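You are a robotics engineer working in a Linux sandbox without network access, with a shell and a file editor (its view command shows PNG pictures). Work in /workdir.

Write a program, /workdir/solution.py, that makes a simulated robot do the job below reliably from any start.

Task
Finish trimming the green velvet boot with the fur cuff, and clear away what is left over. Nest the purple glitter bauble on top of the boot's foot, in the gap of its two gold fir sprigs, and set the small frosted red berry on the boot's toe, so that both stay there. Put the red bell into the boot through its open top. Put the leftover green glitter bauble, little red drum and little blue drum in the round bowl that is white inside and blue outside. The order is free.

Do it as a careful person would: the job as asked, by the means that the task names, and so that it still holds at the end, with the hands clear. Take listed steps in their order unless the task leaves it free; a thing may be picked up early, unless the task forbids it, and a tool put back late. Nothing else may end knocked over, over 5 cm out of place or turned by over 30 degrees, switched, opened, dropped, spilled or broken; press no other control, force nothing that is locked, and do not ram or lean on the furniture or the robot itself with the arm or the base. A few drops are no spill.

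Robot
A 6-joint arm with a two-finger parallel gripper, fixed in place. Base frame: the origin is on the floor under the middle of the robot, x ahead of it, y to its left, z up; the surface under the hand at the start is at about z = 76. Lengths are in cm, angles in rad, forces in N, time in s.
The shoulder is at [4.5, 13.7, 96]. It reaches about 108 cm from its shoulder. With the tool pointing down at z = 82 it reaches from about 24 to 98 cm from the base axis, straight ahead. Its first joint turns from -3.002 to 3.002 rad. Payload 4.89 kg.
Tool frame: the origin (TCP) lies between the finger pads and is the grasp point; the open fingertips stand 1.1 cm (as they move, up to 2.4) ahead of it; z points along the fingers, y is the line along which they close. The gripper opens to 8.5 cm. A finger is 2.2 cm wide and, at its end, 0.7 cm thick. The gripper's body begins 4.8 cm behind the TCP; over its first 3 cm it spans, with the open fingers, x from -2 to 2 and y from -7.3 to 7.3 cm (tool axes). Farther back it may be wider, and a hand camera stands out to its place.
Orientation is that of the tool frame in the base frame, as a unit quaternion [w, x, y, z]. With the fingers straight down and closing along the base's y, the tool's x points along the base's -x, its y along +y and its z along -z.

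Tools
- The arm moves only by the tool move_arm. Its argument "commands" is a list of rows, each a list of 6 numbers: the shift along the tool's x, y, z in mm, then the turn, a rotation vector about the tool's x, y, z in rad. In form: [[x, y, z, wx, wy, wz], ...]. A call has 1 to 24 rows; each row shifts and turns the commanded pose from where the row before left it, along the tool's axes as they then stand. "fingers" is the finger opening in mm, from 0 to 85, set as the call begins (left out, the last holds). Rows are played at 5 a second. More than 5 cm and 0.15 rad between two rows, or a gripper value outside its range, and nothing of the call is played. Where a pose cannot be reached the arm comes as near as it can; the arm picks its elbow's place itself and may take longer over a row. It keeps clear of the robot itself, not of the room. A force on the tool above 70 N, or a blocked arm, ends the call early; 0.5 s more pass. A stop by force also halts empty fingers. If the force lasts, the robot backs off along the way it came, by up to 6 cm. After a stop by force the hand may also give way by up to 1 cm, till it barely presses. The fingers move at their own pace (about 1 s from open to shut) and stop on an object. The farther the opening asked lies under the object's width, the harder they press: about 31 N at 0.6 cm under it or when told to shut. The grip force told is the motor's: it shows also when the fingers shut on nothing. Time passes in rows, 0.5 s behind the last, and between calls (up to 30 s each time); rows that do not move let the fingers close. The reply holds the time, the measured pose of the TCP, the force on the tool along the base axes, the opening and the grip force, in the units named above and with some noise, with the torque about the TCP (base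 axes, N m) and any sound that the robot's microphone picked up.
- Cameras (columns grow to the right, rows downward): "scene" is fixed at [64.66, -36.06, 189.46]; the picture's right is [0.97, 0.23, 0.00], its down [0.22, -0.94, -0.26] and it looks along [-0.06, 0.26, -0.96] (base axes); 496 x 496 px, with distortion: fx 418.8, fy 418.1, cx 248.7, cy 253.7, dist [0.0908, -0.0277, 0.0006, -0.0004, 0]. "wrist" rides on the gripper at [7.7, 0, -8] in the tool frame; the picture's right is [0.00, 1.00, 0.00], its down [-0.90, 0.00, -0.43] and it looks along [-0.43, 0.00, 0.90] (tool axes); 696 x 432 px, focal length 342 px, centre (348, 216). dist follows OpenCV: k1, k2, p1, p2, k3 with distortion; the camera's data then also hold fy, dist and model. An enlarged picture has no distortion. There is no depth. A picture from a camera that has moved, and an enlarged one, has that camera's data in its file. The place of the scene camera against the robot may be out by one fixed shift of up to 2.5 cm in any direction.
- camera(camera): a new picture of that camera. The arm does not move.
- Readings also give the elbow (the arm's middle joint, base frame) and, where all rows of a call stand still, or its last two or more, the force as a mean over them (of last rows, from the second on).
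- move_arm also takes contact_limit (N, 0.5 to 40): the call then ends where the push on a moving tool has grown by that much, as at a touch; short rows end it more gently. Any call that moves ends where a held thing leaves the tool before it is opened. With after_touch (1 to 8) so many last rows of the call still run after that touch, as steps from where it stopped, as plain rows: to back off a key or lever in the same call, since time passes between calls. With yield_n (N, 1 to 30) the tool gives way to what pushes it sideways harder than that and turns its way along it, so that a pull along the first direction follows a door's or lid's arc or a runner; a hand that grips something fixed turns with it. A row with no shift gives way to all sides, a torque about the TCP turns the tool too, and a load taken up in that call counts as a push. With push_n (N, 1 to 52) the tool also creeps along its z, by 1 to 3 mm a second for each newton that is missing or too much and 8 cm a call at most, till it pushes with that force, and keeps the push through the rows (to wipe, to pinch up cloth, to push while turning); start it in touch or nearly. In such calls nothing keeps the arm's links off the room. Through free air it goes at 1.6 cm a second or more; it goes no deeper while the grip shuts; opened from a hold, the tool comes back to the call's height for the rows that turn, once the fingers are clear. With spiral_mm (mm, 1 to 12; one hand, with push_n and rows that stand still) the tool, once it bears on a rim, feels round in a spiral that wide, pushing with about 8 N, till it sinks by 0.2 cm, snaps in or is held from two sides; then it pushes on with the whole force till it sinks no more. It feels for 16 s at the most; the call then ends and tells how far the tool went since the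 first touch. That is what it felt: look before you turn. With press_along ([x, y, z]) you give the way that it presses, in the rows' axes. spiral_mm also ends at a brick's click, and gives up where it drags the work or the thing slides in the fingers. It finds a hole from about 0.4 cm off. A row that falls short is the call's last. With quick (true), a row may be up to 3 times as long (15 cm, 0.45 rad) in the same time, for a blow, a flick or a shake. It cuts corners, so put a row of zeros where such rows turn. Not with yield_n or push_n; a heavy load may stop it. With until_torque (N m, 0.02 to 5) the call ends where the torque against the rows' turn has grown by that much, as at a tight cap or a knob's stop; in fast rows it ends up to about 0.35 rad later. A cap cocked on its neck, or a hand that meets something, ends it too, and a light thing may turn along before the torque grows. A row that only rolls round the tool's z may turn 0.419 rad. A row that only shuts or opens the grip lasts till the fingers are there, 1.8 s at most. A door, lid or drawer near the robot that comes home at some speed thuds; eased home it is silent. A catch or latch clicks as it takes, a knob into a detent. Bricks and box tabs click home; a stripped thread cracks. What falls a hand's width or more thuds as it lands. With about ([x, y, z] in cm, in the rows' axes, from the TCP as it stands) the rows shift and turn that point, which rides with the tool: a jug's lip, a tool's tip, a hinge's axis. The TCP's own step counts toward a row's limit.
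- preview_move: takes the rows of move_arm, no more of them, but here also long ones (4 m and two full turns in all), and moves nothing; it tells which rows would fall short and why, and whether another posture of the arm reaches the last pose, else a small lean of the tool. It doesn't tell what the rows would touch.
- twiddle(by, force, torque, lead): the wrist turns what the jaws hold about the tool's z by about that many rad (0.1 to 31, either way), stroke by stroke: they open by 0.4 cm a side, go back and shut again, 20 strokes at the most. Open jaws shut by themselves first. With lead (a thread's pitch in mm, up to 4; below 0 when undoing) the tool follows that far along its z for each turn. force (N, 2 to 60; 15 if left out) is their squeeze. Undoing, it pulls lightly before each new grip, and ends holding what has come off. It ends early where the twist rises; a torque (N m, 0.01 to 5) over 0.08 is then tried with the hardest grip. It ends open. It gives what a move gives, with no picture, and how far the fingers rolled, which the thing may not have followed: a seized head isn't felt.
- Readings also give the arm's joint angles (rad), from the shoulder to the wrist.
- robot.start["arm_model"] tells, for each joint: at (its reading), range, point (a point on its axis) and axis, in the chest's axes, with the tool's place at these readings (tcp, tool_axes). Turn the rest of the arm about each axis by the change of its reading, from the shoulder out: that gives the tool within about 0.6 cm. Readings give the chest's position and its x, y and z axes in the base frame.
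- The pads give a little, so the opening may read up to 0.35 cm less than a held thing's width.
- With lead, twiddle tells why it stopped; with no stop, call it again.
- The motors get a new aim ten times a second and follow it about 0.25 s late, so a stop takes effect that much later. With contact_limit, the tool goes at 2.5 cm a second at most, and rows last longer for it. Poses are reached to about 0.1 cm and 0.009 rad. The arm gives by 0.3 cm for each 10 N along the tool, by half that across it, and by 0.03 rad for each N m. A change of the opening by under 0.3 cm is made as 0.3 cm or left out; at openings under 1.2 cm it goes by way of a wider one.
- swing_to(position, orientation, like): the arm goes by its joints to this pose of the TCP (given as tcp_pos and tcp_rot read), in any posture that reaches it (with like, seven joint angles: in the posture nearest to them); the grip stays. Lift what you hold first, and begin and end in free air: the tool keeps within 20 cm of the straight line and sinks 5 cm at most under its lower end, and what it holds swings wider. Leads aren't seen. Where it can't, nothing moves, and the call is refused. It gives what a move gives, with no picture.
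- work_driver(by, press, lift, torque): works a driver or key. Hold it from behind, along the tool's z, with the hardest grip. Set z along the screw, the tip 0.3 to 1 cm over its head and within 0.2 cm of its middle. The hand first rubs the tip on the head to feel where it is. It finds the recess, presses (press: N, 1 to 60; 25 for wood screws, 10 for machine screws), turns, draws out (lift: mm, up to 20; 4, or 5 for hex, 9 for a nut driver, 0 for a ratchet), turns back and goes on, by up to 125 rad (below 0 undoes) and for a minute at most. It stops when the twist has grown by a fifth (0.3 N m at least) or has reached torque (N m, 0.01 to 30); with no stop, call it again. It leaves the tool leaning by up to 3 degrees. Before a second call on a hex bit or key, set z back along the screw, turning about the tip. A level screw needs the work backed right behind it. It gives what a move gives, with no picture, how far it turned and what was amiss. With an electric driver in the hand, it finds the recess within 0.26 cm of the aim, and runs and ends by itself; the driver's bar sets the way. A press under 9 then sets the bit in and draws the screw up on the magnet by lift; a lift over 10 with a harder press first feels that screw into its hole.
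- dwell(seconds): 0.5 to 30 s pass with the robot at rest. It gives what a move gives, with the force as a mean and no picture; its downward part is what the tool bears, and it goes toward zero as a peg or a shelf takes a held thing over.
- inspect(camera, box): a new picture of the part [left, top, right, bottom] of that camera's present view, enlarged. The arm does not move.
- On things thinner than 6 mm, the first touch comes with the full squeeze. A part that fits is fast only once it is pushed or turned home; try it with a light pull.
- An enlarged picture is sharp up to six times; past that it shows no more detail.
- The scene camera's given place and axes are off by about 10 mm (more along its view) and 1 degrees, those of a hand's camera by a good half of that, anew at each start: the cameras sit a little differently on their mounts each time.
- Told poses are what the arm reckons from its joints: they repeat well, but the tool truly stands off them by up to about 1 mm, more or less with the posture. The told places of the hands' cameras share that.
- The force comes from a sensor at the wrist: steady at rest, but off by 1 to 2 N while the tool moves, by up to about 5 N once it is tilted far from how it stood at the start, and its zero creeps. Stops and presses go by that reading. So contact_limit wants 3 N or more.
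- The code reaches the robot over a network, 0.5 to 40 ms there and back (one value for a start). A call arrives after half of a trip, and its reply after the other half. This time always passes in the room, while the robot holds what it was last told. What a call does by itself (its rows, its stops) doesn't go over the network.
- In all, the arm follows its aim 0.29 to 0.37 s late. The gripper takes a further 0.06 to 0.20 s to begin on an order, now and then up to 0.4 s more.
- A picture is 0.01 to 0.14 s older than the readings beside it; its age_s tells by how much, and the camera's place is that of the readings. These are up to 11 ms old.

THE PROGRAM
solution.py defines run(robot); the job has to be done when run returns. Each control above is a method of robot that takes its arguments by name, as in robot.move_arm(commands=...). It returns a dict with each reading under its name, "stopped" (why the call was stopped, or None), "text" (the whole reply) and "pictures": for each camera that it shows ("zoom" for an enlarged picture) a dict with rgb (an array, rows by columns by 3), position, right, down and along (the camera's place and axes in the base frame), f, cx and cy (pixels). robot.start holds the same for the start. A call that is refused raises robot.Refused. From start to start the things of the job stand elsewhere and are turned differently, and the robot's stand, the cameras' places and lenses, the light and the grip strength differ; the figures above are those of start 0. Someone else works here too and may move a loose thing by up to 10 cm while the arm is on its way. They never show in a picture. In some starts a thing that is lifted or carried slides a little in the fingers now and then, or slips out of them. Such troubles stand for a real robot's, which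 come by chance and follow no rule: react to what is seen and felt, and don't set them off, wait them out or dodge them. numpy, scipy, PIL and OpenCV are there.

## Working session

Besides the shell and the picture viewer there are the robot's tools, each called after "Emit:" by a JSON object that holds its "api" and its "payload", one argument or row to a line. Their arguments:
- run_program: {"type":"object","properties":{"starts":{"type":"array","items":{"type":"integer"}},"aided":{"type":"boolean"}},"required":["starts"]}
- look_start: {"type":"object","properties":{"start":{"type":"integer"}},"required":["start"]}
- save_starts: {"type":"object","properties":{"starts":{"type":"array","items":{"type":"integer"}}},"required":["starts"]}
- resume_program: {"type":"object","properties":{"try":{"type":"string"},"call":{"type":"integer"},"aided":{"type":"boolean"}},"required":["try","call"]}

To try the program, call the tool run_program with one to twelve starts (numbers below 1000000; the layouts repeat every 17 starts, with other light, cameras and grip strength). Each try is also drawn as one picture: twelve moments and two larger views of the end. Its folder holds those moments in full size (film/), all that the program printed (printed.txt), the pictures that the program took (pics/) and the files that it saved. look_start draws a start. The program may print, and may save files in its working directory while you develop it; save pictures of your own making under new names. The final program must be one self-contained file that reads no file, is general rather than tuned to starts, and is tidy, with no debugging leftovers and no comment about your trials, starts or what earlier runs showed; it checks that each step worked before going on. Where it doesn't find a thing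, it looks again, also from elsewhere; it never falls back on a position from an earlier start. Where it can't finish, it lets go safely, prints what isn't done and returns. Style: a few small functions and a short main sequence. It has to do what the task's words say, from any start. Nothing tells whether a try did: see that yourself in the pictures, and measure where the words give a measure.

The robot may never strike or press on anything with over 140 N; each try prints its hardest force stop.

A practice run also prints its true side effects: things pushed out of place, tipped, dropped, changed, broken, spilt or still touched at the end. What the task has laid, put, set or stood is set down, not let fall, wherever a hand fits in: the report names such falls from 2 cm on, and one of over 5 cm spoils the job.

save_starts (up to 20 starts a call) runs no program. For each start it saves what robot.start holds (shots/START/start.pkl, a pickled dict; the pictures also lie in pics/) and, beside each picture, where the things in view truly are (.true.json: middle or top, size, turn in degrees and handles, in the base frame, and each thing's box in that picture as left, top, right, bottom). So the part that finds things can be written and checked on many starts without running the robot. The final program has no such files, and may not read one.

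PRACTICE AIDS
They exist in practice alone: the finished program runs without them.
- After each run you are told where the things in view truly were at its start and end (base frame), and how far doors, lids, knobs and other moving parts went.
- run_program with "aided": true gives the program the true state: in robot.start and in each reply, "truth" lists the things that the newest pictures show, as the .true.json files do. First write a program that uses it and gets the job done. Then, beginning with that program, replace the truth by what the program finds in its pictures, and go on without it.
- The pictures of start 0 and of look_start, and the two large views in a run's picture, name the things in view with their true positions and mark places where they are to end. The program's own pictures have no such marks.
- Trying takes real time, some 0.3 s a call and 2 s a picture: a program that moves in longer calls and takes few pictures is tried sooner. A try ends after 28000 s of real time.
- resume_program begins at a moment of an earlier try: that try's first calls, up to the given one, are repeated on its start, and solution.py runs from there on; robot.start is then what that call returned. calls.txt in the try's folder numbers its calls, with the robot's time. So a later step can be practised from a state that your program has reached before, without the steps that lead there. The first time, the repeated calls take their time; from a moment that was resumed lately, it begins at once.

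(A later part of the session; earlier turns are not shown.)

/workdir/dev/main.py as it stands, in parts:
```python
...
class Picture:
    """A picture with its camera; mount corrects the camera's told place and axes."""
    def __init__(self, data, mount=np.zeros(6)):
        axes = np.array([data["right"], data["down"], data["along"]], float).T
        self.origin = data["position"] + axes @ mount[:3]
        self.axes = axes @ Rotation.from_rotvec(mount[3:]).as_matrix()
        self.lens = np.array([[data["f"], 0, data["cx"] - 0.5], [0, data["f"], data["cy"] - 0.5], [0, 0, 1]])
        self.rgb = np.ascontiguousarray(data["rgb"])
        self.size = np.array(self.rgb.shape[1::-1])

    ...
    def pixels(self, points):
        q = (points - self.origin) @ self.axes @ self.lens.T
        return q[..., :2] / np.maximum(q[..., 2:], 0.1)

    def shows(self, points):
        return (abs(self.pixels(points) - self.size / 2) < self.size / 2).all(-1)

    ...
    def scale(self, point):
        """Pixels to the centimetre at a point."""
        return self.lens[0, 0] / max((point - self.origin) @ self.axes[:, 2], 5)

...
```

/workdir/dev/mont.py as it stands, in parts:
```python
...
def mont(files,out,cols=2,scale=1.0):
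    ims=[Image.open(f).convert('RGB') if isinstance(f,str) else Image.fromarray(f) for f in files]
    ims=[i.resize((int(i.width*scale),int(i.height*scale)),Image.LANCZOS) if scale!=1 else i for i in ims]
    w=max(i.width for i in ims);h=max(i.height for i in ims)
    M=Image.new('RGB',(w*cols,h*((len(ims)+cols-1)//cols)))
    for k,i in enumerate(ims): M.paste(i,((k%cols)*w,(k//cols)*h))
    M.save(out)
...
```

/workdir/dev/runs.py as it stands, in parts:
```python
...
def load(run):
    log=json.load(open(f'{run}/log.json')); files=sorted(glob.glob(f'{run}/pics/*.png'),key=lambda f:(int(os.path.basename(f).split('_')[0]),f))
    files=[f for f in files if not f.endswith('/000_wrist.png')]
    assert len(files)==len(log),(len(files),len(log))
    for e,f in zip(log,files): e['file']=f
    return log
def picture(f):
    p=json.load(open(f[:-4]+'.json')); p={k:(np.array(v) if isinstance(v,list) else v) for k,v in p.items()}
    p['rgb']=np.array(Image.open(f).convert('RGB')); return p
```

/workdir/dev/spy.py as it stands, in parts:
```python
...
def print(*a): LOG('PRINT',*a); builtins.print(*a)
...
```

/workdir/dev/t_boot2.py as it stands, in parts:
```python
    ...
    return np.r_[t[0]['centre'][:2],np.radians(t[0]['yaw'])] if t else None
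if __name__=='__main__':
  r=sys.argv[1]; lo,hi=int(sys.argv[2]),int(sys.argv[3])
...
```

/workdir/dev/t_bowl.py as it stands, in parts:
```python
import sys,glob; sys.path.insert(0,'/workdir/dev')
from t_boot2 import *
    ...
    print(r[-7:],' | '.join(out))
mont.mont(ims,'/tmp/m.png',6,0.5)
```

Emit:
{"api": "run_program", "payload": {
  "starts": [0,2,4,8,10,14],
  "aided": true
}}

```text
start 0: the program ran to its end; ended at 370 s after 348 calls; force stops 0; side effects: none; picture: runs/018_start0/film.png
truly, at the start (base frame, cm): glitter bauble middle [30.8, 10.4, 77.5], turned 106.0 degrees; gap between the sprigs top [91.7, 4.7, 82.0], turned -52.0 degrees; frosted craft berry middle [66.1, 1.8, 76.8], turned 12.0 degrees; boot toe top [93.0, 2.0, 82.0], turned -52.0 degrees; bell ornament middle [101.4, -33.7, 77.7], turned -77.0 degrees; velvet boot ornament middle [89.0, 7.8, 82.6], turned -52.0 degrees; drum ornament middle [65.3, 18.0, 77.3], turned 150.0 degrees; cereal bowl middle [32.4, -17.3, 78.7], turned -170.0 degrees; drum ornament middle [51.6, 1.5, 77.3], turned 112.0 degrees; glitter bauble middle [40.8, 15.7, 77.5], turned 103.0 degrees
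truly, at the end (base frame, cm): glitter bauble middle [92.3, 4.8, 83.5], turned 109.0 degrees; gap between the sprigs top [91.7, 4.7, 82.0], turned -52.0 degrees; frosted craft berry middle [93.4, 1.2, 82.8], turned -72.0 degrees; boot toe top [93.0, 2.0, 82.0], turned -52.0 degrees; bell ornament middle [88.3, 10.0, 77.3], turned 150.0 degrees; velvet boot ornament middle [89.0, 7.8, 82.6], turned -52.0 degrees; drum ornament middle [32.8, -19.3, 78.1], turned 158.0 degrees; cereal bowl middle [32.2, -17.6, 78.7], turned -169.0 degrees; drum ornament middle [30.4, -17.6, 78.1], turned 53.0 degrees; glitter bauble middle [32.9, -15.9, 78.4], turned 48.0 degrees; gold fir sprig middle [93.6, 7.8, 83.6], turned -52.0 degrees; gold fir sprig middle [88.5, 1.5, 83.4], turned -52.0 degrees; fill light switch middle [108.3, -8.1, 78.8], turned to 12.0 degrees (shut -12.0, open 12.0); drums drawer middle [102.7, 36.1, 86.8], slid to 0.0 (shut 0.0, open 11.5); baubles drawer middle [102.7, 36.1, 79.2], slid to 0.0 (shut 0.0, open 11.5); velvet offcut middle [76.1, 31.8, 76.1], its own corners [[74.6, 21.7, 76.1], [85.7, 31.6, 76.1], [77.7, 41.4, 76.1], [66.5, 31.6, 76.2]], 100% lying open
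truly, parts that move: fill light switch turns from -12 (shut) to 12 (open) degrees: 12 at the start, 12 to 12 on the way, 12 at the end; drums drawer slides from 0 (shut) to 115 (open) mm: 0 at the start, 0 to 0 on the way, 0 at the end; baubles drawer slides from 0 (shut) to 115 (open) mm: 0 at the start, 0 to 0 on the way, 0 at the end; glue gun stand turns from 55 (shut) to 0 (open) degrees: -0 at the start, -0 to -0 on the way, -0 at the end; glue gun feed collar slides from 0 (shut) to 4 (open) mm: -0 at the start, -0 to -0 on the way, -0 at the end; glue gun switch turns from -12 (shut) to 12 (open) degrees: 12 at the start, 12 to 12 on the way, 12 at the end; glue gun trigger turns from 0 (shut) to 20 (open) degrees: -0 at the start, -0 to -0 on the way, -0 at the end
bell: injected drop
red drum: injected drop
blue drum: injected drop
Done: the boot is trimmed and the leftovers are in the bowl.

start 2: the program ran to its end; ended at 448 s after 468 calls; force stops 0; side effects: none; picture: runs/018_start2/film.png
truly, at the start (base frame, cm): glitter bauble middle [47.6, -6.6, 77.5], turned 146.0 degrees; gap between the sprigs top [96.9, 10.3, 82.0], turned -123.0 degrees; frosted craft berry middle [57.2, -24.5, 76.8], turned -31.0 degrees; boot toe top [94.8, 8.2, 82.0], turned -123.0 degrees; bell ornament middle [63.1, -27.6, 77.7], turned -90.0 degrees; velvet boot ornament middle [98.9, 13.9, 82.6], turned -123.0 degrees; drum ornament middle [66.5, 8.6, 77.3], turned 52.0 degrees; cereal bowl middle [39.1, -32.0, 78.7], turned -14.0 degrees; drum ornament middle [58.2, -6.5, 77.3], turned -23.0 degrees; glitter bauble middle [45.7, 26.1, 77.5], turned 137.0 degrees; hot glue stick middle [69.7, -35.7, 83.4], turned 11.0 degrees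; glue gun switch middle [65.6, -35.1, 78.2], turned to 12.0 degrees (shut -12.0, open 12.0); glue gun middle [70.8, -35.5, 80.0], turned 11.0 degrees; glue gun trigger middle [71.4, -35.4, 78.8], turned to -0.0 degrees (shut 0.0, open 20.0); wooden star middle [72.2, -24.4, 76.5], turned -170.0 degrees
truly, at the end (base frame, cm): glitter bauble middle [97.2, 9.7, 83.5], turned 34.0 degrees; gap between the sprigs top [96.9, 10.3, 82.0], turned -123.0 degrees; frosted craft berry middle [94.3, 8.0, 82.8], turned 158.0 degrees; boot toe top [94.8, 8.2, 82.0], turned -123.0 degrees; bell ornament middle [103.7, 17.6, 78.2], turned 160.0 degrees; velvet boot ornament middle [99.0, 13.9, 82.6], turned -123.0 degrees; cereal bowl middle [38.9, -32.0, 78.7], turned -12.0 degrees; drum ornament middle [37.1, -31.8, 78.1], turned -59.0 degrees; glitter bauble middle [40.4, -30.8, 78.1], turned 43.0 degrees; gold fir sprig middle [92.8, 12.3, 83.4], turned -123.0 degrees; gold fir sprig middle [100.4, 9.5, 83.6], turned -123.0 degrees; drums drawer middle [102.7, 36.1, 86.8], slid to 0.0 (shut 0.0, open 11.5); baubles drawer middle [102.7, 36.1, 79.2], slid to 0.0 (shut 0.0, open 11.5); fill light switch middle [108.3, -8.1, 78.8], turned to 12.0 degrees (shut -12.0, open 12.0); velvet offcut middle [76.1, 31.8, 76.1], its own corners [[74.6, 21.8, 76.1], [85.7, 31.6, 76.1], [77.6, 41.4, 76.1], [66.5, 31.6, 76.2]], 100% lying open; ribbon spool middle [103.7, 47.0, 93.1], turned -90.0 degrees
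truly, parts that move: glue gun switch turns from -12 (shut) to 12 (open) degrees: 12 at the start, 12 to 12 on the way, 12 at the end; glue gun trigger turns from 0 (shut) to 20 (open) degrees: -0 at the start, -0 to -0 on the way, -0 at the end; glue gun stand turns from 55 (shut) to 0 (open) degrees: -0 at the start, -0 to -0 on the way, -0 at the end; fill light switch turns from -12 (shut) to 12 (open) degrees: 12 at the start, 12 to 12 on the way, 12 at the end; drums drawer slides from 0 (shut) to 115 (open) mm: 0 at the start, 0 to 0 on the way, 0 at the end; baubles drawer slides from 0 (shut) to 115 (open) mm: 0 at the start, 0 to 0 on the way, 0 at the end; berries drawer slides from 0 (shut) to 115 (open) mm: 0 at the start, 0 to 0 on the way, 0 at the end; glue gun feed collar slides from 0 (shut) to 4 (open) mm: -0 at the start, -0 to -0 on the way, -0 at the end
red drum: injected drop
red drum: the red drum is nowhere to be seen
green bauble: injected drop
purple bauble: injected drop
red drum: the red drum is nowhere to be seen
Not done: red drum.

start 4: the program ran to its end; ended at 397 s after 504 calls; force stops 0; side effects: bauble purple was dropped, not set down; picture: runs/018_start4/film.png
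truly, at the start (base frame, cm): glitter bauble middle [31.1, 2.3, 77.5], turned -21.0 degrees; gap between the sprigs top [82.0, 2.6, 82.0], turned -154.0 degrees; frosted craft berry middle [57.6, 13.3, 76.8], turned -126.0 degrees; boot toe top [79.1, 1.8, 82.0], turned -154.0 degrees; bell ornament middle [67.8, -8.3, 77.7], turned -14.0 degrees; velvet boot ornament middle [85.6, 4.6, 82.6], turned -154.0 degrees; drum ornament middle [61.6, 8.1, 77.3], turned 156.0 degrees; cereal bowl middle [34.0, -26.4, 78.7], turned -63.0 degrees; drum ornament middle [54.5, 2.1, 77.3], turned 112.0 degrees; glitter bauble middle [45.2, -3.9, 77.5], turned 70.0 degrees
truly, at the end (base frame, cm): glitter bauble middle [28.5, -0.5, 77.8], turned -105.0 degrees; gap between the sprigs top [82.0, 2.6, 82.0], turned -154.0 degrees; frosted craft berry middle [78.4, 1.2, 82.8], turned -135.0 degrees; boot toe top [79.1, 1.8, 82.0], turned -154.0 degrees; bell ornament middle [89.3, 8.3, 77.3], turned -65.0 degrees; velvet boot ornament middle [85.6, 4.6, 82.6], turned -154.0 degrees; drum ornament middle [34.3, -28.4, 78.1], turned 52.0 degrees; cereal bowl middle [33.8, -26.7, 78.7], turned -64.0 degrees; drum ornament middle [32.0, -26.5, 78.1], turned 48.0 degrees; glitter bauble middle [34.9, -25.2, 78.4], turned 47.0 degrees; glue gun cord middle [64.6, -53.7, 76.6]; hot glue stick middle [69.7, -30.7, 83.4], turned 11.0 degrees
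truly, parts that move: glue gun switch turns from -12 (shut) to 12 (open) degrees: 12 at the start, 12 to 12 on the way, 12 at the end; glue gun trigger turns from 0 (shut) to 20 (open) degrees: -0 at the start, -0 to -0 on the way, -0 at the end; glue gun stand turns from 55 (shut) to 0 (open) degrees: -0 at the start, -0 to -0 on the way, -0 at the end; fill light switch turns from -12 (shut) to 12 (open) degrees: 12 at the start, 12 to 12 on the way, 12 at the end; glue gun feed collar slides from 0 (shut) to 4 (open) mm: -0 at the start, -0 to -0 on the way, -0 at the end; drums drawer slides from 0 (shut) to 115 (open) mm: 0 at the start, 0 to 0 on the way, 0 at the end
bell: injected drop
berry: injected drop
purple bauble: injected drop
purple bauble: the purple bauble is nowhere to be seen
purple bauble: the purple bauble is nowhere to be seen
Not done: purple bauble.

start 8: the program ran to its end; ended at 574 s after 515 calls; force stops 0; side effects: berry was dropped, not set down; picture: runs/018_start8/film.png
truly, at the start (base frame, cm): glitter bauble middle [28.4, 27.9, 77.5], turned -176.0 degrees; gap between the sprigs top [92.8, 33.9, 82.0], turned -83.0 degrees; frosted craft berry middle [61.6, -3.6, 76.8], turned 95.0 degrees; boot toe top [92.5, 30.9, 82.0], turned -83.0 degrees; bell ornament middle [99.6, 6.8, 77.7], turned 75.0 degrees; velvet boot ornament middle [92.1, 37.9, 82.6], turned -83.0 degrees; drum ornament middle [70.6, 43.2, 77.3], turned 57.0 degrees; cereal bowl middle [44.8, 1.9, 78.7], turned 153.0 degrees; drum ornament middle [60.4, 20.5, 77.3], turned 120.0 degrees; glitter bauble middle [47.2, 50.0, 77.5], turned -26.0 degrees
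truly, at the end (base frame, cm): glitter bauble middle [93.6, 33.5, 83.3], turned 34.0 degrees; gap between the sprigs top [92.8, 33.9, 82.0], turned -83.0 degrees; frosted craft berry middle [70.8, 2.2, 76.7], turned 110.0 degrees; boot toe top [92.5, 30.9, 82.0], turned -83.0 degrees; bell ornament middle [91.6, 44.8, 77.6], turned -115.0 degrees; velvet boot ornament middle [92.1, 37.9, 82.6], turned -83.0 degrees; drum ornament middle [46.5, 0.7, 78.1], turned -81.0 degrees; cereal bowl middle [44.8, 1.4, 78.7], turned 153.0 degrees; drum ornament middle [43.5, 0.3, 78.1], turned 93.0 degrees; glitter bauble middle [44.3, 3.2, 78.4], turned 85.0 degrees; gold fir sprig middle [88.4, 32.7, 83.4], turned -83.0 degrees; gold fir sprig middle [96.0, 35.6, 83.6], turned -83.0 degrees; drums drawer middle [102.7, 61.1, 86.8], slid to 0.0 (shut 0.0, open 11.5); velvet offcut middle [76.1, 56.8, 76.1], its own corners [[74.6, 46.8, 76.1], [85.7, 56.6, 76.1], [77.6, 66.4, 76.1], [66.5, 56.6, 76.2]], 100% lying open; fill light switch middle [108.3, 16.9, 78.8], turned to 12.0 degrees (shut -12.0, open 12.0); baubles drawer middle [102.7, 61.1, 79.2], slid to 0.0 (shut 0.0, open 11.5)
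truly, parts that move: glue gun trigger turns from 0 (shut) to 20 (open) degrees: -0 at the start, -0 to -0 on the way, -0 at the end; glue gun stand turns from 55 (shut) to 0 (open) degrees: -0 at the start, -0 to -0 on the way, -0 at the end; fill light switch turns from -12 (shut) to 12 (open) degrees: 12 at the start, 12 to 12 on the way, 12 at the end; drums drawer slides from 0 (shut) to 115 (open) mm: 0 at the start, 0 to 0 on the way, 0 at the end; baubles drawer slides from 0 (shut) to 115 (open) mm: 0 at the start, 0 to 0 on the way, 0 at the end; berries drawer slides from 0 (shut) to 115 (open) mm: 0 at the start, 0 to 0 on the way, 0 at the end; glue gun switch turns from -12 (shut) to 12 (open) degrees: 12 at the start, 12 to 12 on the way, 12 at the end; glue gun feed collar slides from 0 (shut) to 4 (open) mm: -0 at the start, -0 to -0 on the way, -0 at the end
blue drum: it is out of reach
blue drum: injected drop
berry: injected drop
berry: the fingers met something
berry: the fingers met something
berry: what lies there has the wrong size
berry: what lies there has the wrong size
purple bauble: injected drop
berry: what lies there has the wrong size
berry: what lies there has the wrong size
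berry: what lies there has the wrong size
berry: what lies there has the wrong size
berry: what lies there has the wrong size
Not done: berry.

start 10: the program ran to its end; ended at 476 s after 609 calls; force stops 0; side effects: bauble purple was dropped, not set down; berry was dropped, not set down; picture: runs/018_start10/film.png
truly, at the start (base frame, cm): glitter bauble middle [28.3, -27.6, 77.5], turned -38.0 degrees; gap between the sprigs top [62.5, -48.0, 82.0], turned 51.0 degrees; frosted craft berry middle [31.6, -66.7, 76.8], turned 176.0 degrees; boot toe top [64.8, -46.1, 82.0], turned 51.0 degrees; bell ornament middle [55.0, -74.4, 77.7], turned 118.0 degrees; velvet boot ornament middle [60.0, -51.3, 82.6], turned 51.0 degrees; drum ornament middle [66.8, -30.5, 77.3], turned -169.0 degrees; cereal bowl middle [11.5, -48.8, 78.7], turned -158.0 degrees; drum ornament middle [38.4, -53.7, 77.3], turned -33.0 degrees; glitter bauble middle [32.2, -32.2, 77.5], turned -159.0 degrees; gold fir sprig middle [59.0, -46.8, 83.6], turned 51.0 degrees
truly, at the end (base frame, cm): gap between the sprigs top [62.5, -48.0, 82.0], turned 51.0 degrees; boot toe top [64.8, -46.1, 82.0], turned 51.0 degrees; bell ornament middle [56.0, -60.9, 77.1], turned 132.0 degrees; velvet boot ornament middle [60.0, -51.3, 82.6], turned 51.0 degrees; drum ornament middle [10.6, -50.5, 78.1], turned 12.0 degrees; cereal bowl middle [11.2, -48.8, 78.7], turned -157.0 degrees; drum ornament middle [10.1, -47.5, 78.1], turned 5.0 degrees; glitter bauble middle [13.2, -48.7, 78.4], turned 5.0 degrees; hot glue stick middle [27.6, -78.1, 83.4], turned -34.0 degrees; glue gun middle [28.5, -78.7, 80.0], turned -34.0 degrees; glue gun trigger middle [29.0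, -79.0, 78.8], turned to -0.0 degrees (shut 0.0, open 20.0); wooden star middle [37.4, -71.9, 76.5], turned 145.0 degrees; glue gun cord middle [7.7, -90.7, 76.6]; wooden star middle [43.2, -72.0, 76.5], turned 157.0 degrees
truly, parts that move: glue gun switch turns from -12 (shut) to 12 (open) degrees: 12 at the start, 12 to 12 on the way, 12 at the end; glue gun trigger turns from 0 (shut) to 20 (open) degrees: -0 at the start, -0 to -0 on the way, -0 at the end; drums drawer slides from 0 (shut) to 115 (open) mm: 0 at the start, 0 to 0 on the way, 0 at the end; baubles drawer slides from 0 (shut) to 115 (open) mm: 0 at the start, 0 to 0 on the way, 0 at the end; glue gun stand turns from 55 (shut) to 0 (open) degrees: -0 at the start, -0 to -0 on the way, -0 at the end; fill light switch turns from -12 (shut) to 12 (open) degrees: 12 at the start, 12 to 12 on the way, 12 at the end; glue gun feed collar slides from 0 (shut) to 4 (open) mm: -0 at the start, -0 to -0 on the way, -0 at the end
bell: injected drop
bell: the fingers do not fit in between it and the boot
berry: injected drop
berry: the berry is nowhere to be seen
purple bauble: injected drop
purple bauble: the purple bauble is nowhere to be seen
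bell: the fingers do not fit in between it and the boot
berry: the berry is nowhere to be seen
purple bauble: the purple bauble is nowhere to be seen
Not done: bell, berry, purple bauble.

start 14: the program ran to its end; ended at 569 s after 693 calls; force stops 0; side effects: none; picture: runs/018_start14/film.png
truly, at the start (base frame, cm): glitter bauble middle [33.3, -30.1, 77.5], turned -28.0 degrees; gap between the sprigs top [75.7, -55.3, 82.0], turned 32.0 degrees; frosted craft berry middle [31.6, -65.0, 76.8], turned -144.0 degrees; boot toe top [78.5, -54.3, 82.0], turned 32.0 degrees; bell ornament middle [52.3, -74.3, 77.7], turned 155.0 degrees; velvet boot ornament middle [72.3, -57.6, 82.6], turned 32.0 degrees; drum ornament middle [68.6, -23.9, 77.3], turned 137.0 degrees; cereal bowl middle [5.8, -47.7, 78.7], turned -164.0 degrees; drum ornament middle [53.5, -38.0, 77.3], turned 52.0 degrees; glitter bauble middle [44.0, -13.2, 77.5], turned -123.0 degrees
truly, at the end (base frame, cm): glitter bauble middle [75.7, -54.6, 83.5], turned 178.0 degrees; gap between the sprigs top [75.8, -55.3, 82.0], turned 31.0 degrees; frosted craft berry middle [79.2, -53.4, 82.8], turned 62.0 degrees; boot toe top [78.6, -54.3, 82.0], turned 31.0 degrees; bell ornament middle [67.3, -58.7, 77.3], turned -58.0 degrees; velvet boot ornament middle [72.4, -57.6, 82.6], turned 31.0 degrees; drum ornament middle [4.7, -49.1, 78.1], turned 5.0 degrees; cereal bowl middle [5.8, -47.8, 78.7], turned -167.0 degrees; drum ornament middle [65.7, -24.7, 77.1], turned 14.0 degrees; glitter bauble middle [7.8, -47.1, 78.5], turned 11.0 degrees; gold fir sprig middle [72.9, -53.1, 83.6], turned 31.0 degrees; gold fir sprig middle [78.6, -58.9, 83.4], turned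 31.0 degrees; velvet offcut middle [83.4, -31.3, 76.1], its own corners [[75.2, -37.4, 76.1], [90.0, -38.3, 76.1], [91.3, -25.6, 76.1], [76.5, -24.7, 76.2]], 100% lying open; drums drawer middle [105.2, -47.1, 86.8], slid to 0.0 (shut 0.0, open 11.5); wooden star middle [46.8, -68.5, 76.5], turned 157.0 degrees; baubles drawer middle [105.2, -47.1, 79.2], slid to 0.0 (shut 0.0, open 11.5)
truly, parts that move: glue gun switch turns from -12 (shut) to 12 (open) degrees: 12 at the start, 12 to 12 on the way, 12 at the end; glue gun trigger turns from 0 (shut) to 20 (open) degrees: -0 at the start, -0 to -0 on the way, -0 at the end; glue gun stand turns from 55 (shut) to 0 (open) degrees: -0 at the start, -0 to -0 on the way, -0 at the end; drums drawer slides from 0 (shut) to 115 (open) mm: 0 at the start, 0 to 0 on the way, 0 at the end; baubles drawer slides from 0 (shut) to 115 (open) mm: 0 at the start, 0 to 0 on the way, 0 at the end; glue gun feed collar slides from 0 (shut) to 4 (open) mm: -0 at the start, -0 to -0 on the way, -0 at the end; fill light switch turns from -12 (shut) to 12 (open) degrees: 12 at the start, 12 to 12 on the way, 12 at the end; left table drawer slides from 0 (shut) to 320 (open) mm: 0 at the start, 0 to 0 on the way, 0 at the end
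red drum: injected drop
blue drum: it is out of reach
blue drum: injected drop
blue drum: the blue drum is nowhere to be seen
purple bauble: injected drop
blue drum: it is out of reach
blue drum: it is out of reach
blue drum: it is out of reach
blue drum: it is out of reach
blue drum: it is out of reach
Not done: blue drum.
```

```bash
cd /workdir && for d in runs/018_start{2,4,8,10,14}; do echo "#### $d"; grep -E "DROPPED|PRINT|inject|STOP|find" $d/log.txt | cut -c1-170; done; cat > dev/t_where.py <<'E'
import sys,json,numpy as np
r,name=sys.argv[1:3]
last=None
for e in json.load(open(r+'/log.json')):
    c=sorted((np.round(t['centre'],1).tolist(),t.get('size')) for t in e.get('truth') or [] if name in t['name'] and 'centre' in t)
    if c!=last: print(e['n'],e['label'],c)
    last=c
E
```

```text
#### runs/018_start2
inject drops {np.str_('red drum'), np.str_('green bauble'), np.str_('purple bauble')}
  find bell [ 63.2  -27.23  77.95] err 0.39 0 calls 24 32
  find red drum [66.54  8.55 77.25] err 0.06 0 calls 61 69
  DROPPED at [62.37 -6.94 95.48]
PRINT red drum: injected drop
PRINT red drum: the red drum is nowhere to be seen
  find blue drum [58.2  -6.47 77.25] err 0.03 0 calls 167 175
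  find green bauble [45.93 25.97 77.5 ] err 0.27 0 calls 202 210
  DROPPED at [52.27  9.07 95.5 ]
PRINT green bauble: injected drop
  find green bauble [68.81 -5.62 77.5 ] err 0.18 0 calls 226 242
  find berry [ 56.96 -24.25  76.8 ] err 0.35 0 calls 270 279
  find purple bauble [47.95 -6.8  77.5 ] err 0.4 0 calls 304 312
  DROPPED at [75.54  0.05 95.62]
PRINT purple bauble: injected drop
  find purple bauble [ 73.36 -14.52  77.5 ] err 0.33 0 calls 327 335
PRINT red drum: the red drum is nowhere to be seen
PRINT Not done: red drum.
#### runs/018_start4
inject drops {np.str_('purple bauble'), np.str_('berry'), np.str_('bell')}
  find bell [67.39 -8.14 77.95] err 0.44 0 calls 23 39
  DROPPED at [70.39 -6.42 95.46]
PRINT bell: injected drop
  find bell [81.27 -5.09 77.95] err 0.32 0 calls 61 77
  find red drum [61.72  8.03 77.25] err 0.14 0 calls 104 112
  find blue drum [54.59  2.07 77.25] err 0.1 0 calls 139 147
  find green bauble [45.21 -4.26 77.5 ] err 0.36 0 calls 174 182
  find berry [57.9  13.56 76.8 ] err 0.39 0 calls 208 216
  DROPPED at [68.57 11.33 95.49]
PRINT berry: injected drop
  find purple bauble [30.82  2.36 77.5 ] err 0.28 0 calls 259 276
  DROPPED at [45.91  3.63 95.48]
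PRINT purple bauble: injected drop
PRINT purple bauble: the purple bauble is nowhere to be seen
PRINT purple bauble: the purple bauble is nowhere to be seen
PRINT Not done: purple bauble.
#### runs/018_start8
inject drops {np.str_('berry'), np.str_('purple bauble'), np.str_('blue drum')}
  find bell [99.54  6.11 77.95] err 0.69 0 calls 24 32
  find red drum [70.58 43.16 77.25] err 0.04 0 calls 59 67
PRINT blue drum: it is out of reach
  find blue drum [60.51 20.55 77.25] err 0.12 0 calls 118 154
  DROPPED at [50.99  6.62 95.48]
PRINT blue drum: injected drop
  find blue drum [46.5  32.99 77.25] err 0.11 0 calls 170 186
  find green bauble [46.92 50.06 77.5 ] err 0.28 0 calls 213 221
  find berry [61.65 -4.11 76.8 ] err 0.51 0 calls 248 256
  DROPPED at [69.56  1.47 95.48]
PRINT berry: injected drop
  STOP 282 stopped in row 1: touch [71.01, 1.79, 78.91] [0.1, 0.2, 1.2] 3.41
PRINT berry: the fingers met something
  STOP 298 stopped in row 1: touch [70.98, 1.91, 79.29] [-0.1, 0.4, 1.4] 3.41
PRINT berry: the fingers met something
PRINT berry: what lies there has the wrong size
PRINT berry: what lies there has the wrong size
  find purple bauble [28.74 27.77 77.5 ] err 0.36 0 calls 332 360
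  DROPPED at [59.02 39.43 95.52]
PRINT purple bauble: injected drop
  find purple bauble [64.48 17.04 77.5 ] err 0.32 0 calls 376 384
PRINT berry: what lies there has the wrong size
PRINT berry: what lies there has the wrong size
PRINT berry: what lies there has the wrong size
PRINT berry: what lies there has the wrong size
PRINT berry: what lies there has the wrong size
PRINT Not done: berry.
#### runs/018_start10
inject drops {np.str_('purple bauble'), np.str_('berry'), np.str_('bell')}
  find bell [ 55.32 -74.87  77.95] err 0.57 0 calls 23 31
  DROPPED at [ 57.14 -67.41  95.5 ]
PRINT bell: injected drop
  find bell [ 55.9  -61.39  77.95] err 0.5 0 calls 53 61
PRINT bell: the fingers do not fit in between it and the boot
  find red drum [ 66.89 -30.49  77.25] err 0.09 0 calls 63 71
  find blue drum [ 38.49 -53.57  77.25] err 0.16 0 calls 98 106
  find green bauble [ 32.58 -32.07  77.5 ] err 0.4 0 calls 133 141
  find berry [ 31.99 -66.82  76.8 ] err 0.41 0 calls 168 177
  DROPPED at [ 53.72 -56.51  95.53]
PRINT berry: injected drop
PRINT berry: the berry is nowhere to be seen
  find purple bauble [ 28.07 -27.32  77.5 ] err 0.37 0 calls 290 306
  DROPPED at [ 30.29 -29.47  95.46]
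PRINT purple bauble: injected drop
PRINT purple bauble: the purple bauble is nowhere to be seen
PRINT bell: the fingers do not fit in between it and the boot
PRINT berry: the berry is nowhere to be seen
PRINT purple bauble: the purple bauble is nowhere to be seen
PRINT Not done: bell, berry, purple bauble.
#### runs/018_start14
inject drops {np.str_('red drum'), np.str_('purple bauble'), np.str_('blue drum')}
  find bell [ 52.82 -74.49  77.95] err 0.56 0 calls 24 32
  find red drum [ 68.63 -23.78  77.25] err 0.13 0 calls 61 69
  DROPPED at [ 66.78 -26.4   95.45]
PRINT red drum: injected drop
PRINT blue drum: it is out of reach
  find blue drum [ 53.6  -37.92  77.25] err 0.13 0 calls 144 171
  DROPPED at [ 51.02 -39.88  95.51]
PRINT blue drum: injected drop
PRINT blue drum: the blue drum is nowhere to be seen
  find green bauble [ 44.29 -12.84  77.5 ] err 0.46 0 calls 281 298
  find berry [ 32.05 -64.82  76.8 ] err 0.48 0 calls 325 335
  find purple bauble [ 33.13 -29.8   77.5 ] err 0.35 0 calls 366 374
  DROPPED at [ 45.44 -39.96  95.46]
PRINT purple bauble: injected drop
  find purple bauble [ 34.28 -28.58  77.5 ] err 0.39 0 calls 389 397
PRINT blue drum: it is out of reach
PRINT blue drum: it is out of reach
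PRINT blue drum: it is out of reach
PRINT blue drum: it is out of reach
PRINT blue drum: it is out of reach
PRINT Not done: blue drum.
```

View /workdir/runs/018_start2/film.png

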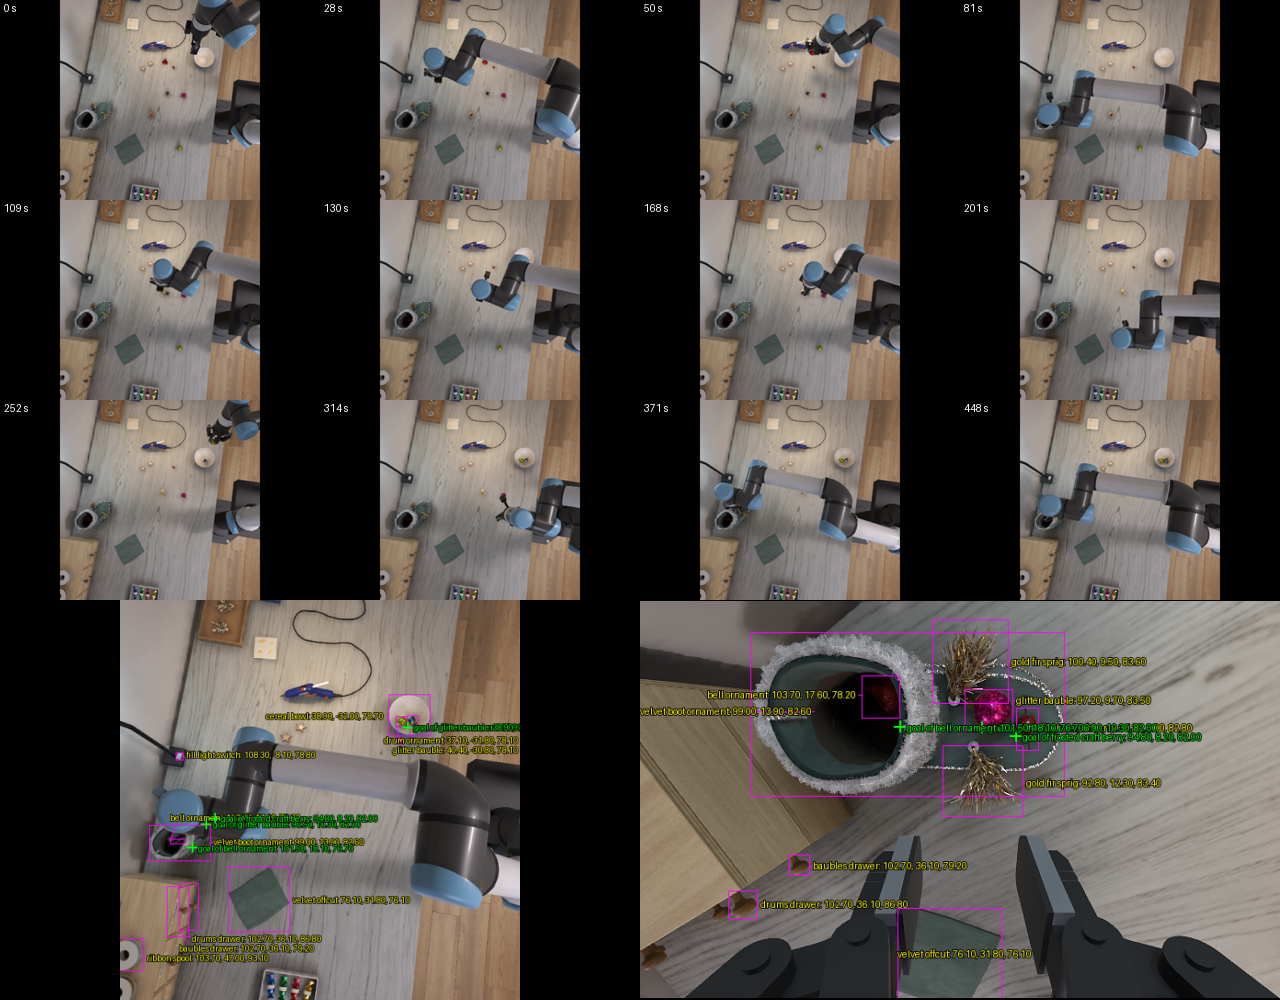

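```bash
cd /workdir && python3 dev/t_where.py runs/018_start2 drum | sed -n 1,16p | cut -c1-200; echo; python3 dev/t_where.py runs/018_start4 glitter | tail -22 | head -12| cut -c1-200; echo;  python3 dev/t_where.py runs/018_start8 berry | tail -22 | head -14| cut -c1-200; echo; python3 dev/t_where.py runs/018_start10 berry | tail -8 | cut -c1-200;  python3 dev/t_where.py runs/018_start10 glitter | tail -32 | head -10 | cut -c1-200; cat dev/runs.py
```

```text
0  [([58.2, -6.5, 77.3], [2.2, 2.9, 2.5]), ([66.5, 8.6, 77.3], [2.2, 2.9, 2.5])]
83 find bowl [([58.2, -6.5, 77.3], [2.2, 2.9, 2.5]), ([61.3, -6.9, 77.1], [2.2, 2.9, 2.5])]
186 find bowl [([40.4, -36.1, 94.0], [2.2, 2.9, 2.5]), ([61.3, -6.9, 77.1], [2.2, 2.9, 2.5])]
191 after bowl [([37.5, -31.4, 93.9], [2.2, 2.9, 2.5]), ([61.3, -6.9, 77.1], [2.2, 2.9, 2.5])]
200 find bowl [([37.6, -31.2, 78.1], [2.2, 2.9, 2.5]), ([61.3, -6.9, 77.1], [2.2, 2.9, 2.5])]
268 find bowl [([37.1, -31.8, 78.1], [2.2, 2.9, 2.5]), ([61.3, -6.9, 77.1], [2.2, 2.9, 2.5])]

0  [([31.1, 2.3, 77.5], [3.7, 3.0, 3.0]), ([45.2, -3.9, 77.5], [3.7, 3.0, 3.0])]
193 find bowl [([29.8, -28.0, 93.9], [3.7, 3.0, 3.0]), ([31.1, 2.3, 77.5], [3.7, 3.0, 3.0])]
194 after bowl [([29.9, -28.0, 93.9], [3.7, 3.0, 3.0]), ([31.1, 2.3, 77.5], [3.7, 3.0, 3.0])]
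198 after bowl [([31.1, 2.3, 77.5], [3.7, 3.0, 3.0]), ([35.6, -25.1, 93.9], [3.7, 3.0, 3.0])]
206 find bowl [([31.1, 2.3, 77.5], [3.7, 3.0, 3.0]), ([34.9, -25.2, 78.4], [3.7, 3.0, 3.0])]
290 find boot [([28.5, -0.5, 77.8], [3.7, 3.0, 3.0]), ([34.9, -25.2, 78.4], [3.7, 3.0, 3.0])]

0  [([61.6, -3.6, 76.8], [3.2, 1.6, 1.6])]
270 find boot [([70.8, 2.2, 76.7], [3.2, 1.6, 1.6])]

0  [([31.6, -66.7, 76.8], [3.2, 1.6, 1.6])]
191 find boot [([62.0, -54.2, 77.5], [3.2, 1.6, 1.6])]
0  [([28.3, -27.6, 77.5], [3.7, 3.0, 3.0]), ([32.2, -32.2, 77.5], [3.7, 3.0, 3.0])]
152 find bowl [([15.3, -48.4, 94.0], [3.7, 3.0, 3.0]), ([28.3, -27.6, 77.5], [3.7, 3.0, 3.0])]
153 after bowl [([15.2, -48.4, 94.0], [3.7, 3.0, 3.0]), ([28.3, -27.6, 77.5], [3.7, 3.0, 3.0])]
158 after bowl [([13.7, -48.5, 93.9], [3.7, 3.0, 3.0]), ([28.3, -27.6, 77.5], [3.7, 3.0, 3.0])]
166 find bowl [([13.2, -48.7, 78.4], [3.7, 3.0, 3.0]), ([28.3, -27.6, 77.5], [3.7, 3.0, 3.0])]
320 find boot [([10.2, -13.6, 5.8], [3.7, 3.0, 3.0]), ([13.2, -48.7, 78.4], [3.7, 3.0, 3.0])]
588 find purple bauble [([10.3, -13.6, 5.8], [3.7, 3.0, 3.0]), ([13.2, -48.7, 78.4], [3.7, 3.0, 3.0])]
591 find purple bauble [([10.2, -13.6, 5.8], [3.7, 3.0, 3.0]), ([13.2, -48.7, 78.4], [3.7, 3.0, 3.0])]
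import json,glob,os,numpy as np
from PIL import Image
def load(run):
    log=json.load(open(f'{run}/log.json')); files=sorted(glob.glob(f'{run}/pics/*.png'),key=lambda f:(int(os.path.basename(f).split('_')[0]),f))
    files=[f for f in files if not f.endswith('/000_wrist.png')]
    assert len(files)==len(log),(len(files),len(log))
    for e,f in zip(log,files): e['file']=f
    return log
def picture(f):
    p=json.load(open(f[:-4]+'.json')); p={k:(np.array(v) if isinstance(v,list) else v) for k,v in p.items()}
    p['rgb']=np.array(Image.open(f).convert('RGB')); return p
```

```bash
cd /workdir && cat > dev/t_crop.py <<'E'
import sys; sys.path.insert(0,'/workdir/dev')
from main import *; from runs import *; from mont import mont
def crops(run,pt,n0,n1,k=4):
    out=[]
    for e in load(run):
        if not n0<=e['n']<=n1 or 'scene' in e['file']: continue
        d=picture(e['file']); v=Picture(d)
        if d['position'][2]>150 or not v.shows(np.array(pt)): continue
        px=v.pixels(np.array(pt)); h=int(5*v.scale(np.array(pt)))
        im=cv2.getRectSubPix(v.rgb,(2*h,2*h),tuple(map(float,px))); im=cv2.resize(im,(250,250),interpolation=cv2.INTER_CUBIC)
        cv2.putText(im,f"{e['n']} {e['file'][-9:-4]}",(3,14),0,0.5,(255,255,0),1); out.append(im)
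    return [out[i] for i in np.linspace(0,len(out)-1,k).astype(int)] if out else [np.zeros((250,250,3),np.uint8)]*k
if __name__=='__main__':
    L=crops('runs/018_start2',(61.3,-6.9,77.1),83,166,5)+crops('runs/018_start4',(28.5,-0.5,77.8),290,400,5)+crops('runs/018_start8',(70.8,2.2,76.7),270,330,5)+crops('runs/018_start10',(62,-54.2,77.5),191,290,5)+crops('runs/018_start14',(65.7,-24.7,77.1),180,280,5)
    mont(L,'/tmp/m.png',5)
E
python3 dev/t_crop.py
```

```text
(no output)
```

View /tmp/m.png

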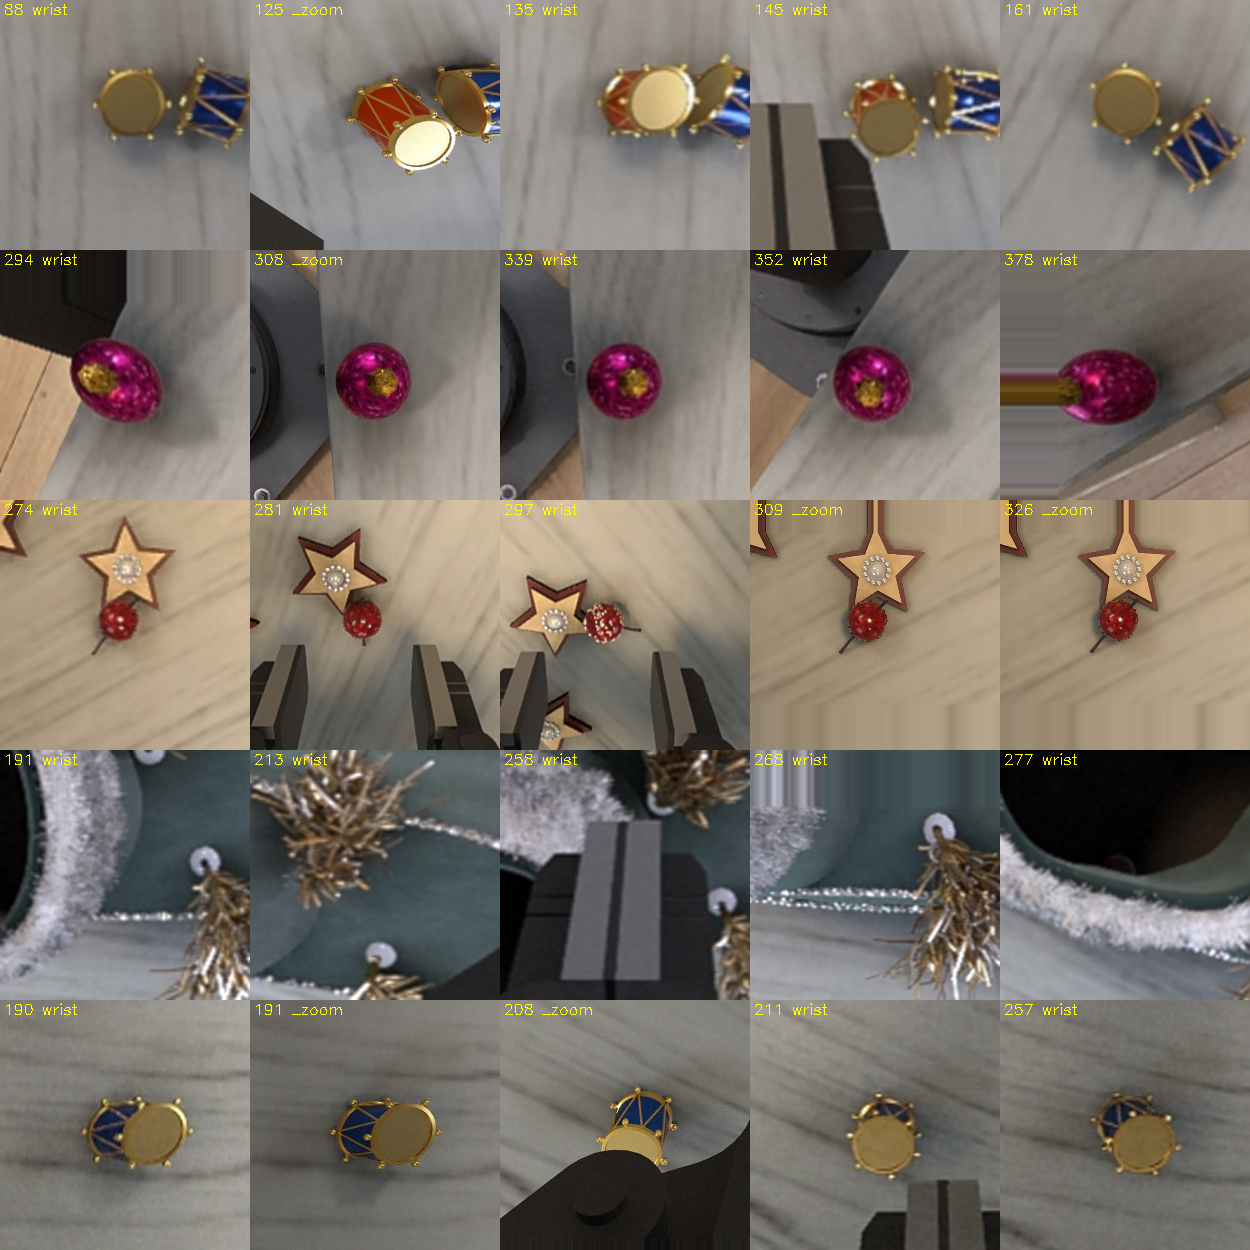

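```bash
cd /workdir && ls dev shots | tr '\n' ' '; sed -n 1,30p dev/t_boot2.py; nproc; du -sh runs
```

```text
dev: aided.py base.py big.py boot0.py boot1.py boot_82.npy boot_88.npy c4.npy cal.py cal0.py data.py det.py inject.py main.py main_v1.py mont.py motion.py mounts.pkl pic.py runs.py show.sh small.py spy.py survey.py t_bell.py t_big.py t_blue.py t_boot0.py t_boot1.py t_boot2.py t_boot3.py t_boot4.py t_boot5.py t_bowl.py t_cal.py t_col.py t_crop.py t_det.py t_gap.py t_hand.py t_moves.py t_nudge.py t_plan.py t_shape.py t_shape2.py t_sight.py t_small.py t_stem.py t_where.py test_bell.py  shots: 0 1 10 11 12 13 14 15 16 2 3 4 5 6 7 8 9 import sys,re; sys.path.insert(0,'/workdir/dev')
from runs import *; from main import *
np.set_printoptions(suppress=True,precision=2,linewidth=190)
def mount(r):
    v=[float(x) for x in re.findall(r'-?\d+\.\d*',open(r+'/log.txt').readline().split(']',1)[1])]
    return np.r_[v[:3],np.radians(v[3:6])]
def boot_of(e):
    t=[t for t in e['truth'] if 'boot' in t['name']]
    return np.r_[t[0]['centre'][:2],np.radians(t[0]['yaw'])] if t else None
if __name__=='__main__':
  r=sys.argv[1]; lo,hi=int(sys.argv[2]),int(sys.argv[3])
  for e in load(r):
    if not lo<=e['n']<=hi or 'wrist' not in e['file']: continue
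    pose=boot_of(e)
    if pose is None: continue
    v=Picture(picture(e['file']),mount(r))
    unit=v.scale(at_height(pose,FOOT)); out=[]
    for w in (0.8,0.4,0.2,0.1):
        m=boot_marks(v,unit,w)
        cues=[np.tanh((v.sample(i,placed(h,pose))-v.sample(i,placed(l,pose)))/c) for i,h,l,c in m]
        out.append(np.array([c.mean()-0.5*c.std() for c in cues]))
    f=poses_of(v,'boot',pose,18)
    print(e['n'],e['label'],e['file'][-13:],*out,[ (round(float(0.25/d),2),round(float(apart(p,pose)),1)) for d,p in f[:3]])
2
2.8G	runs
```

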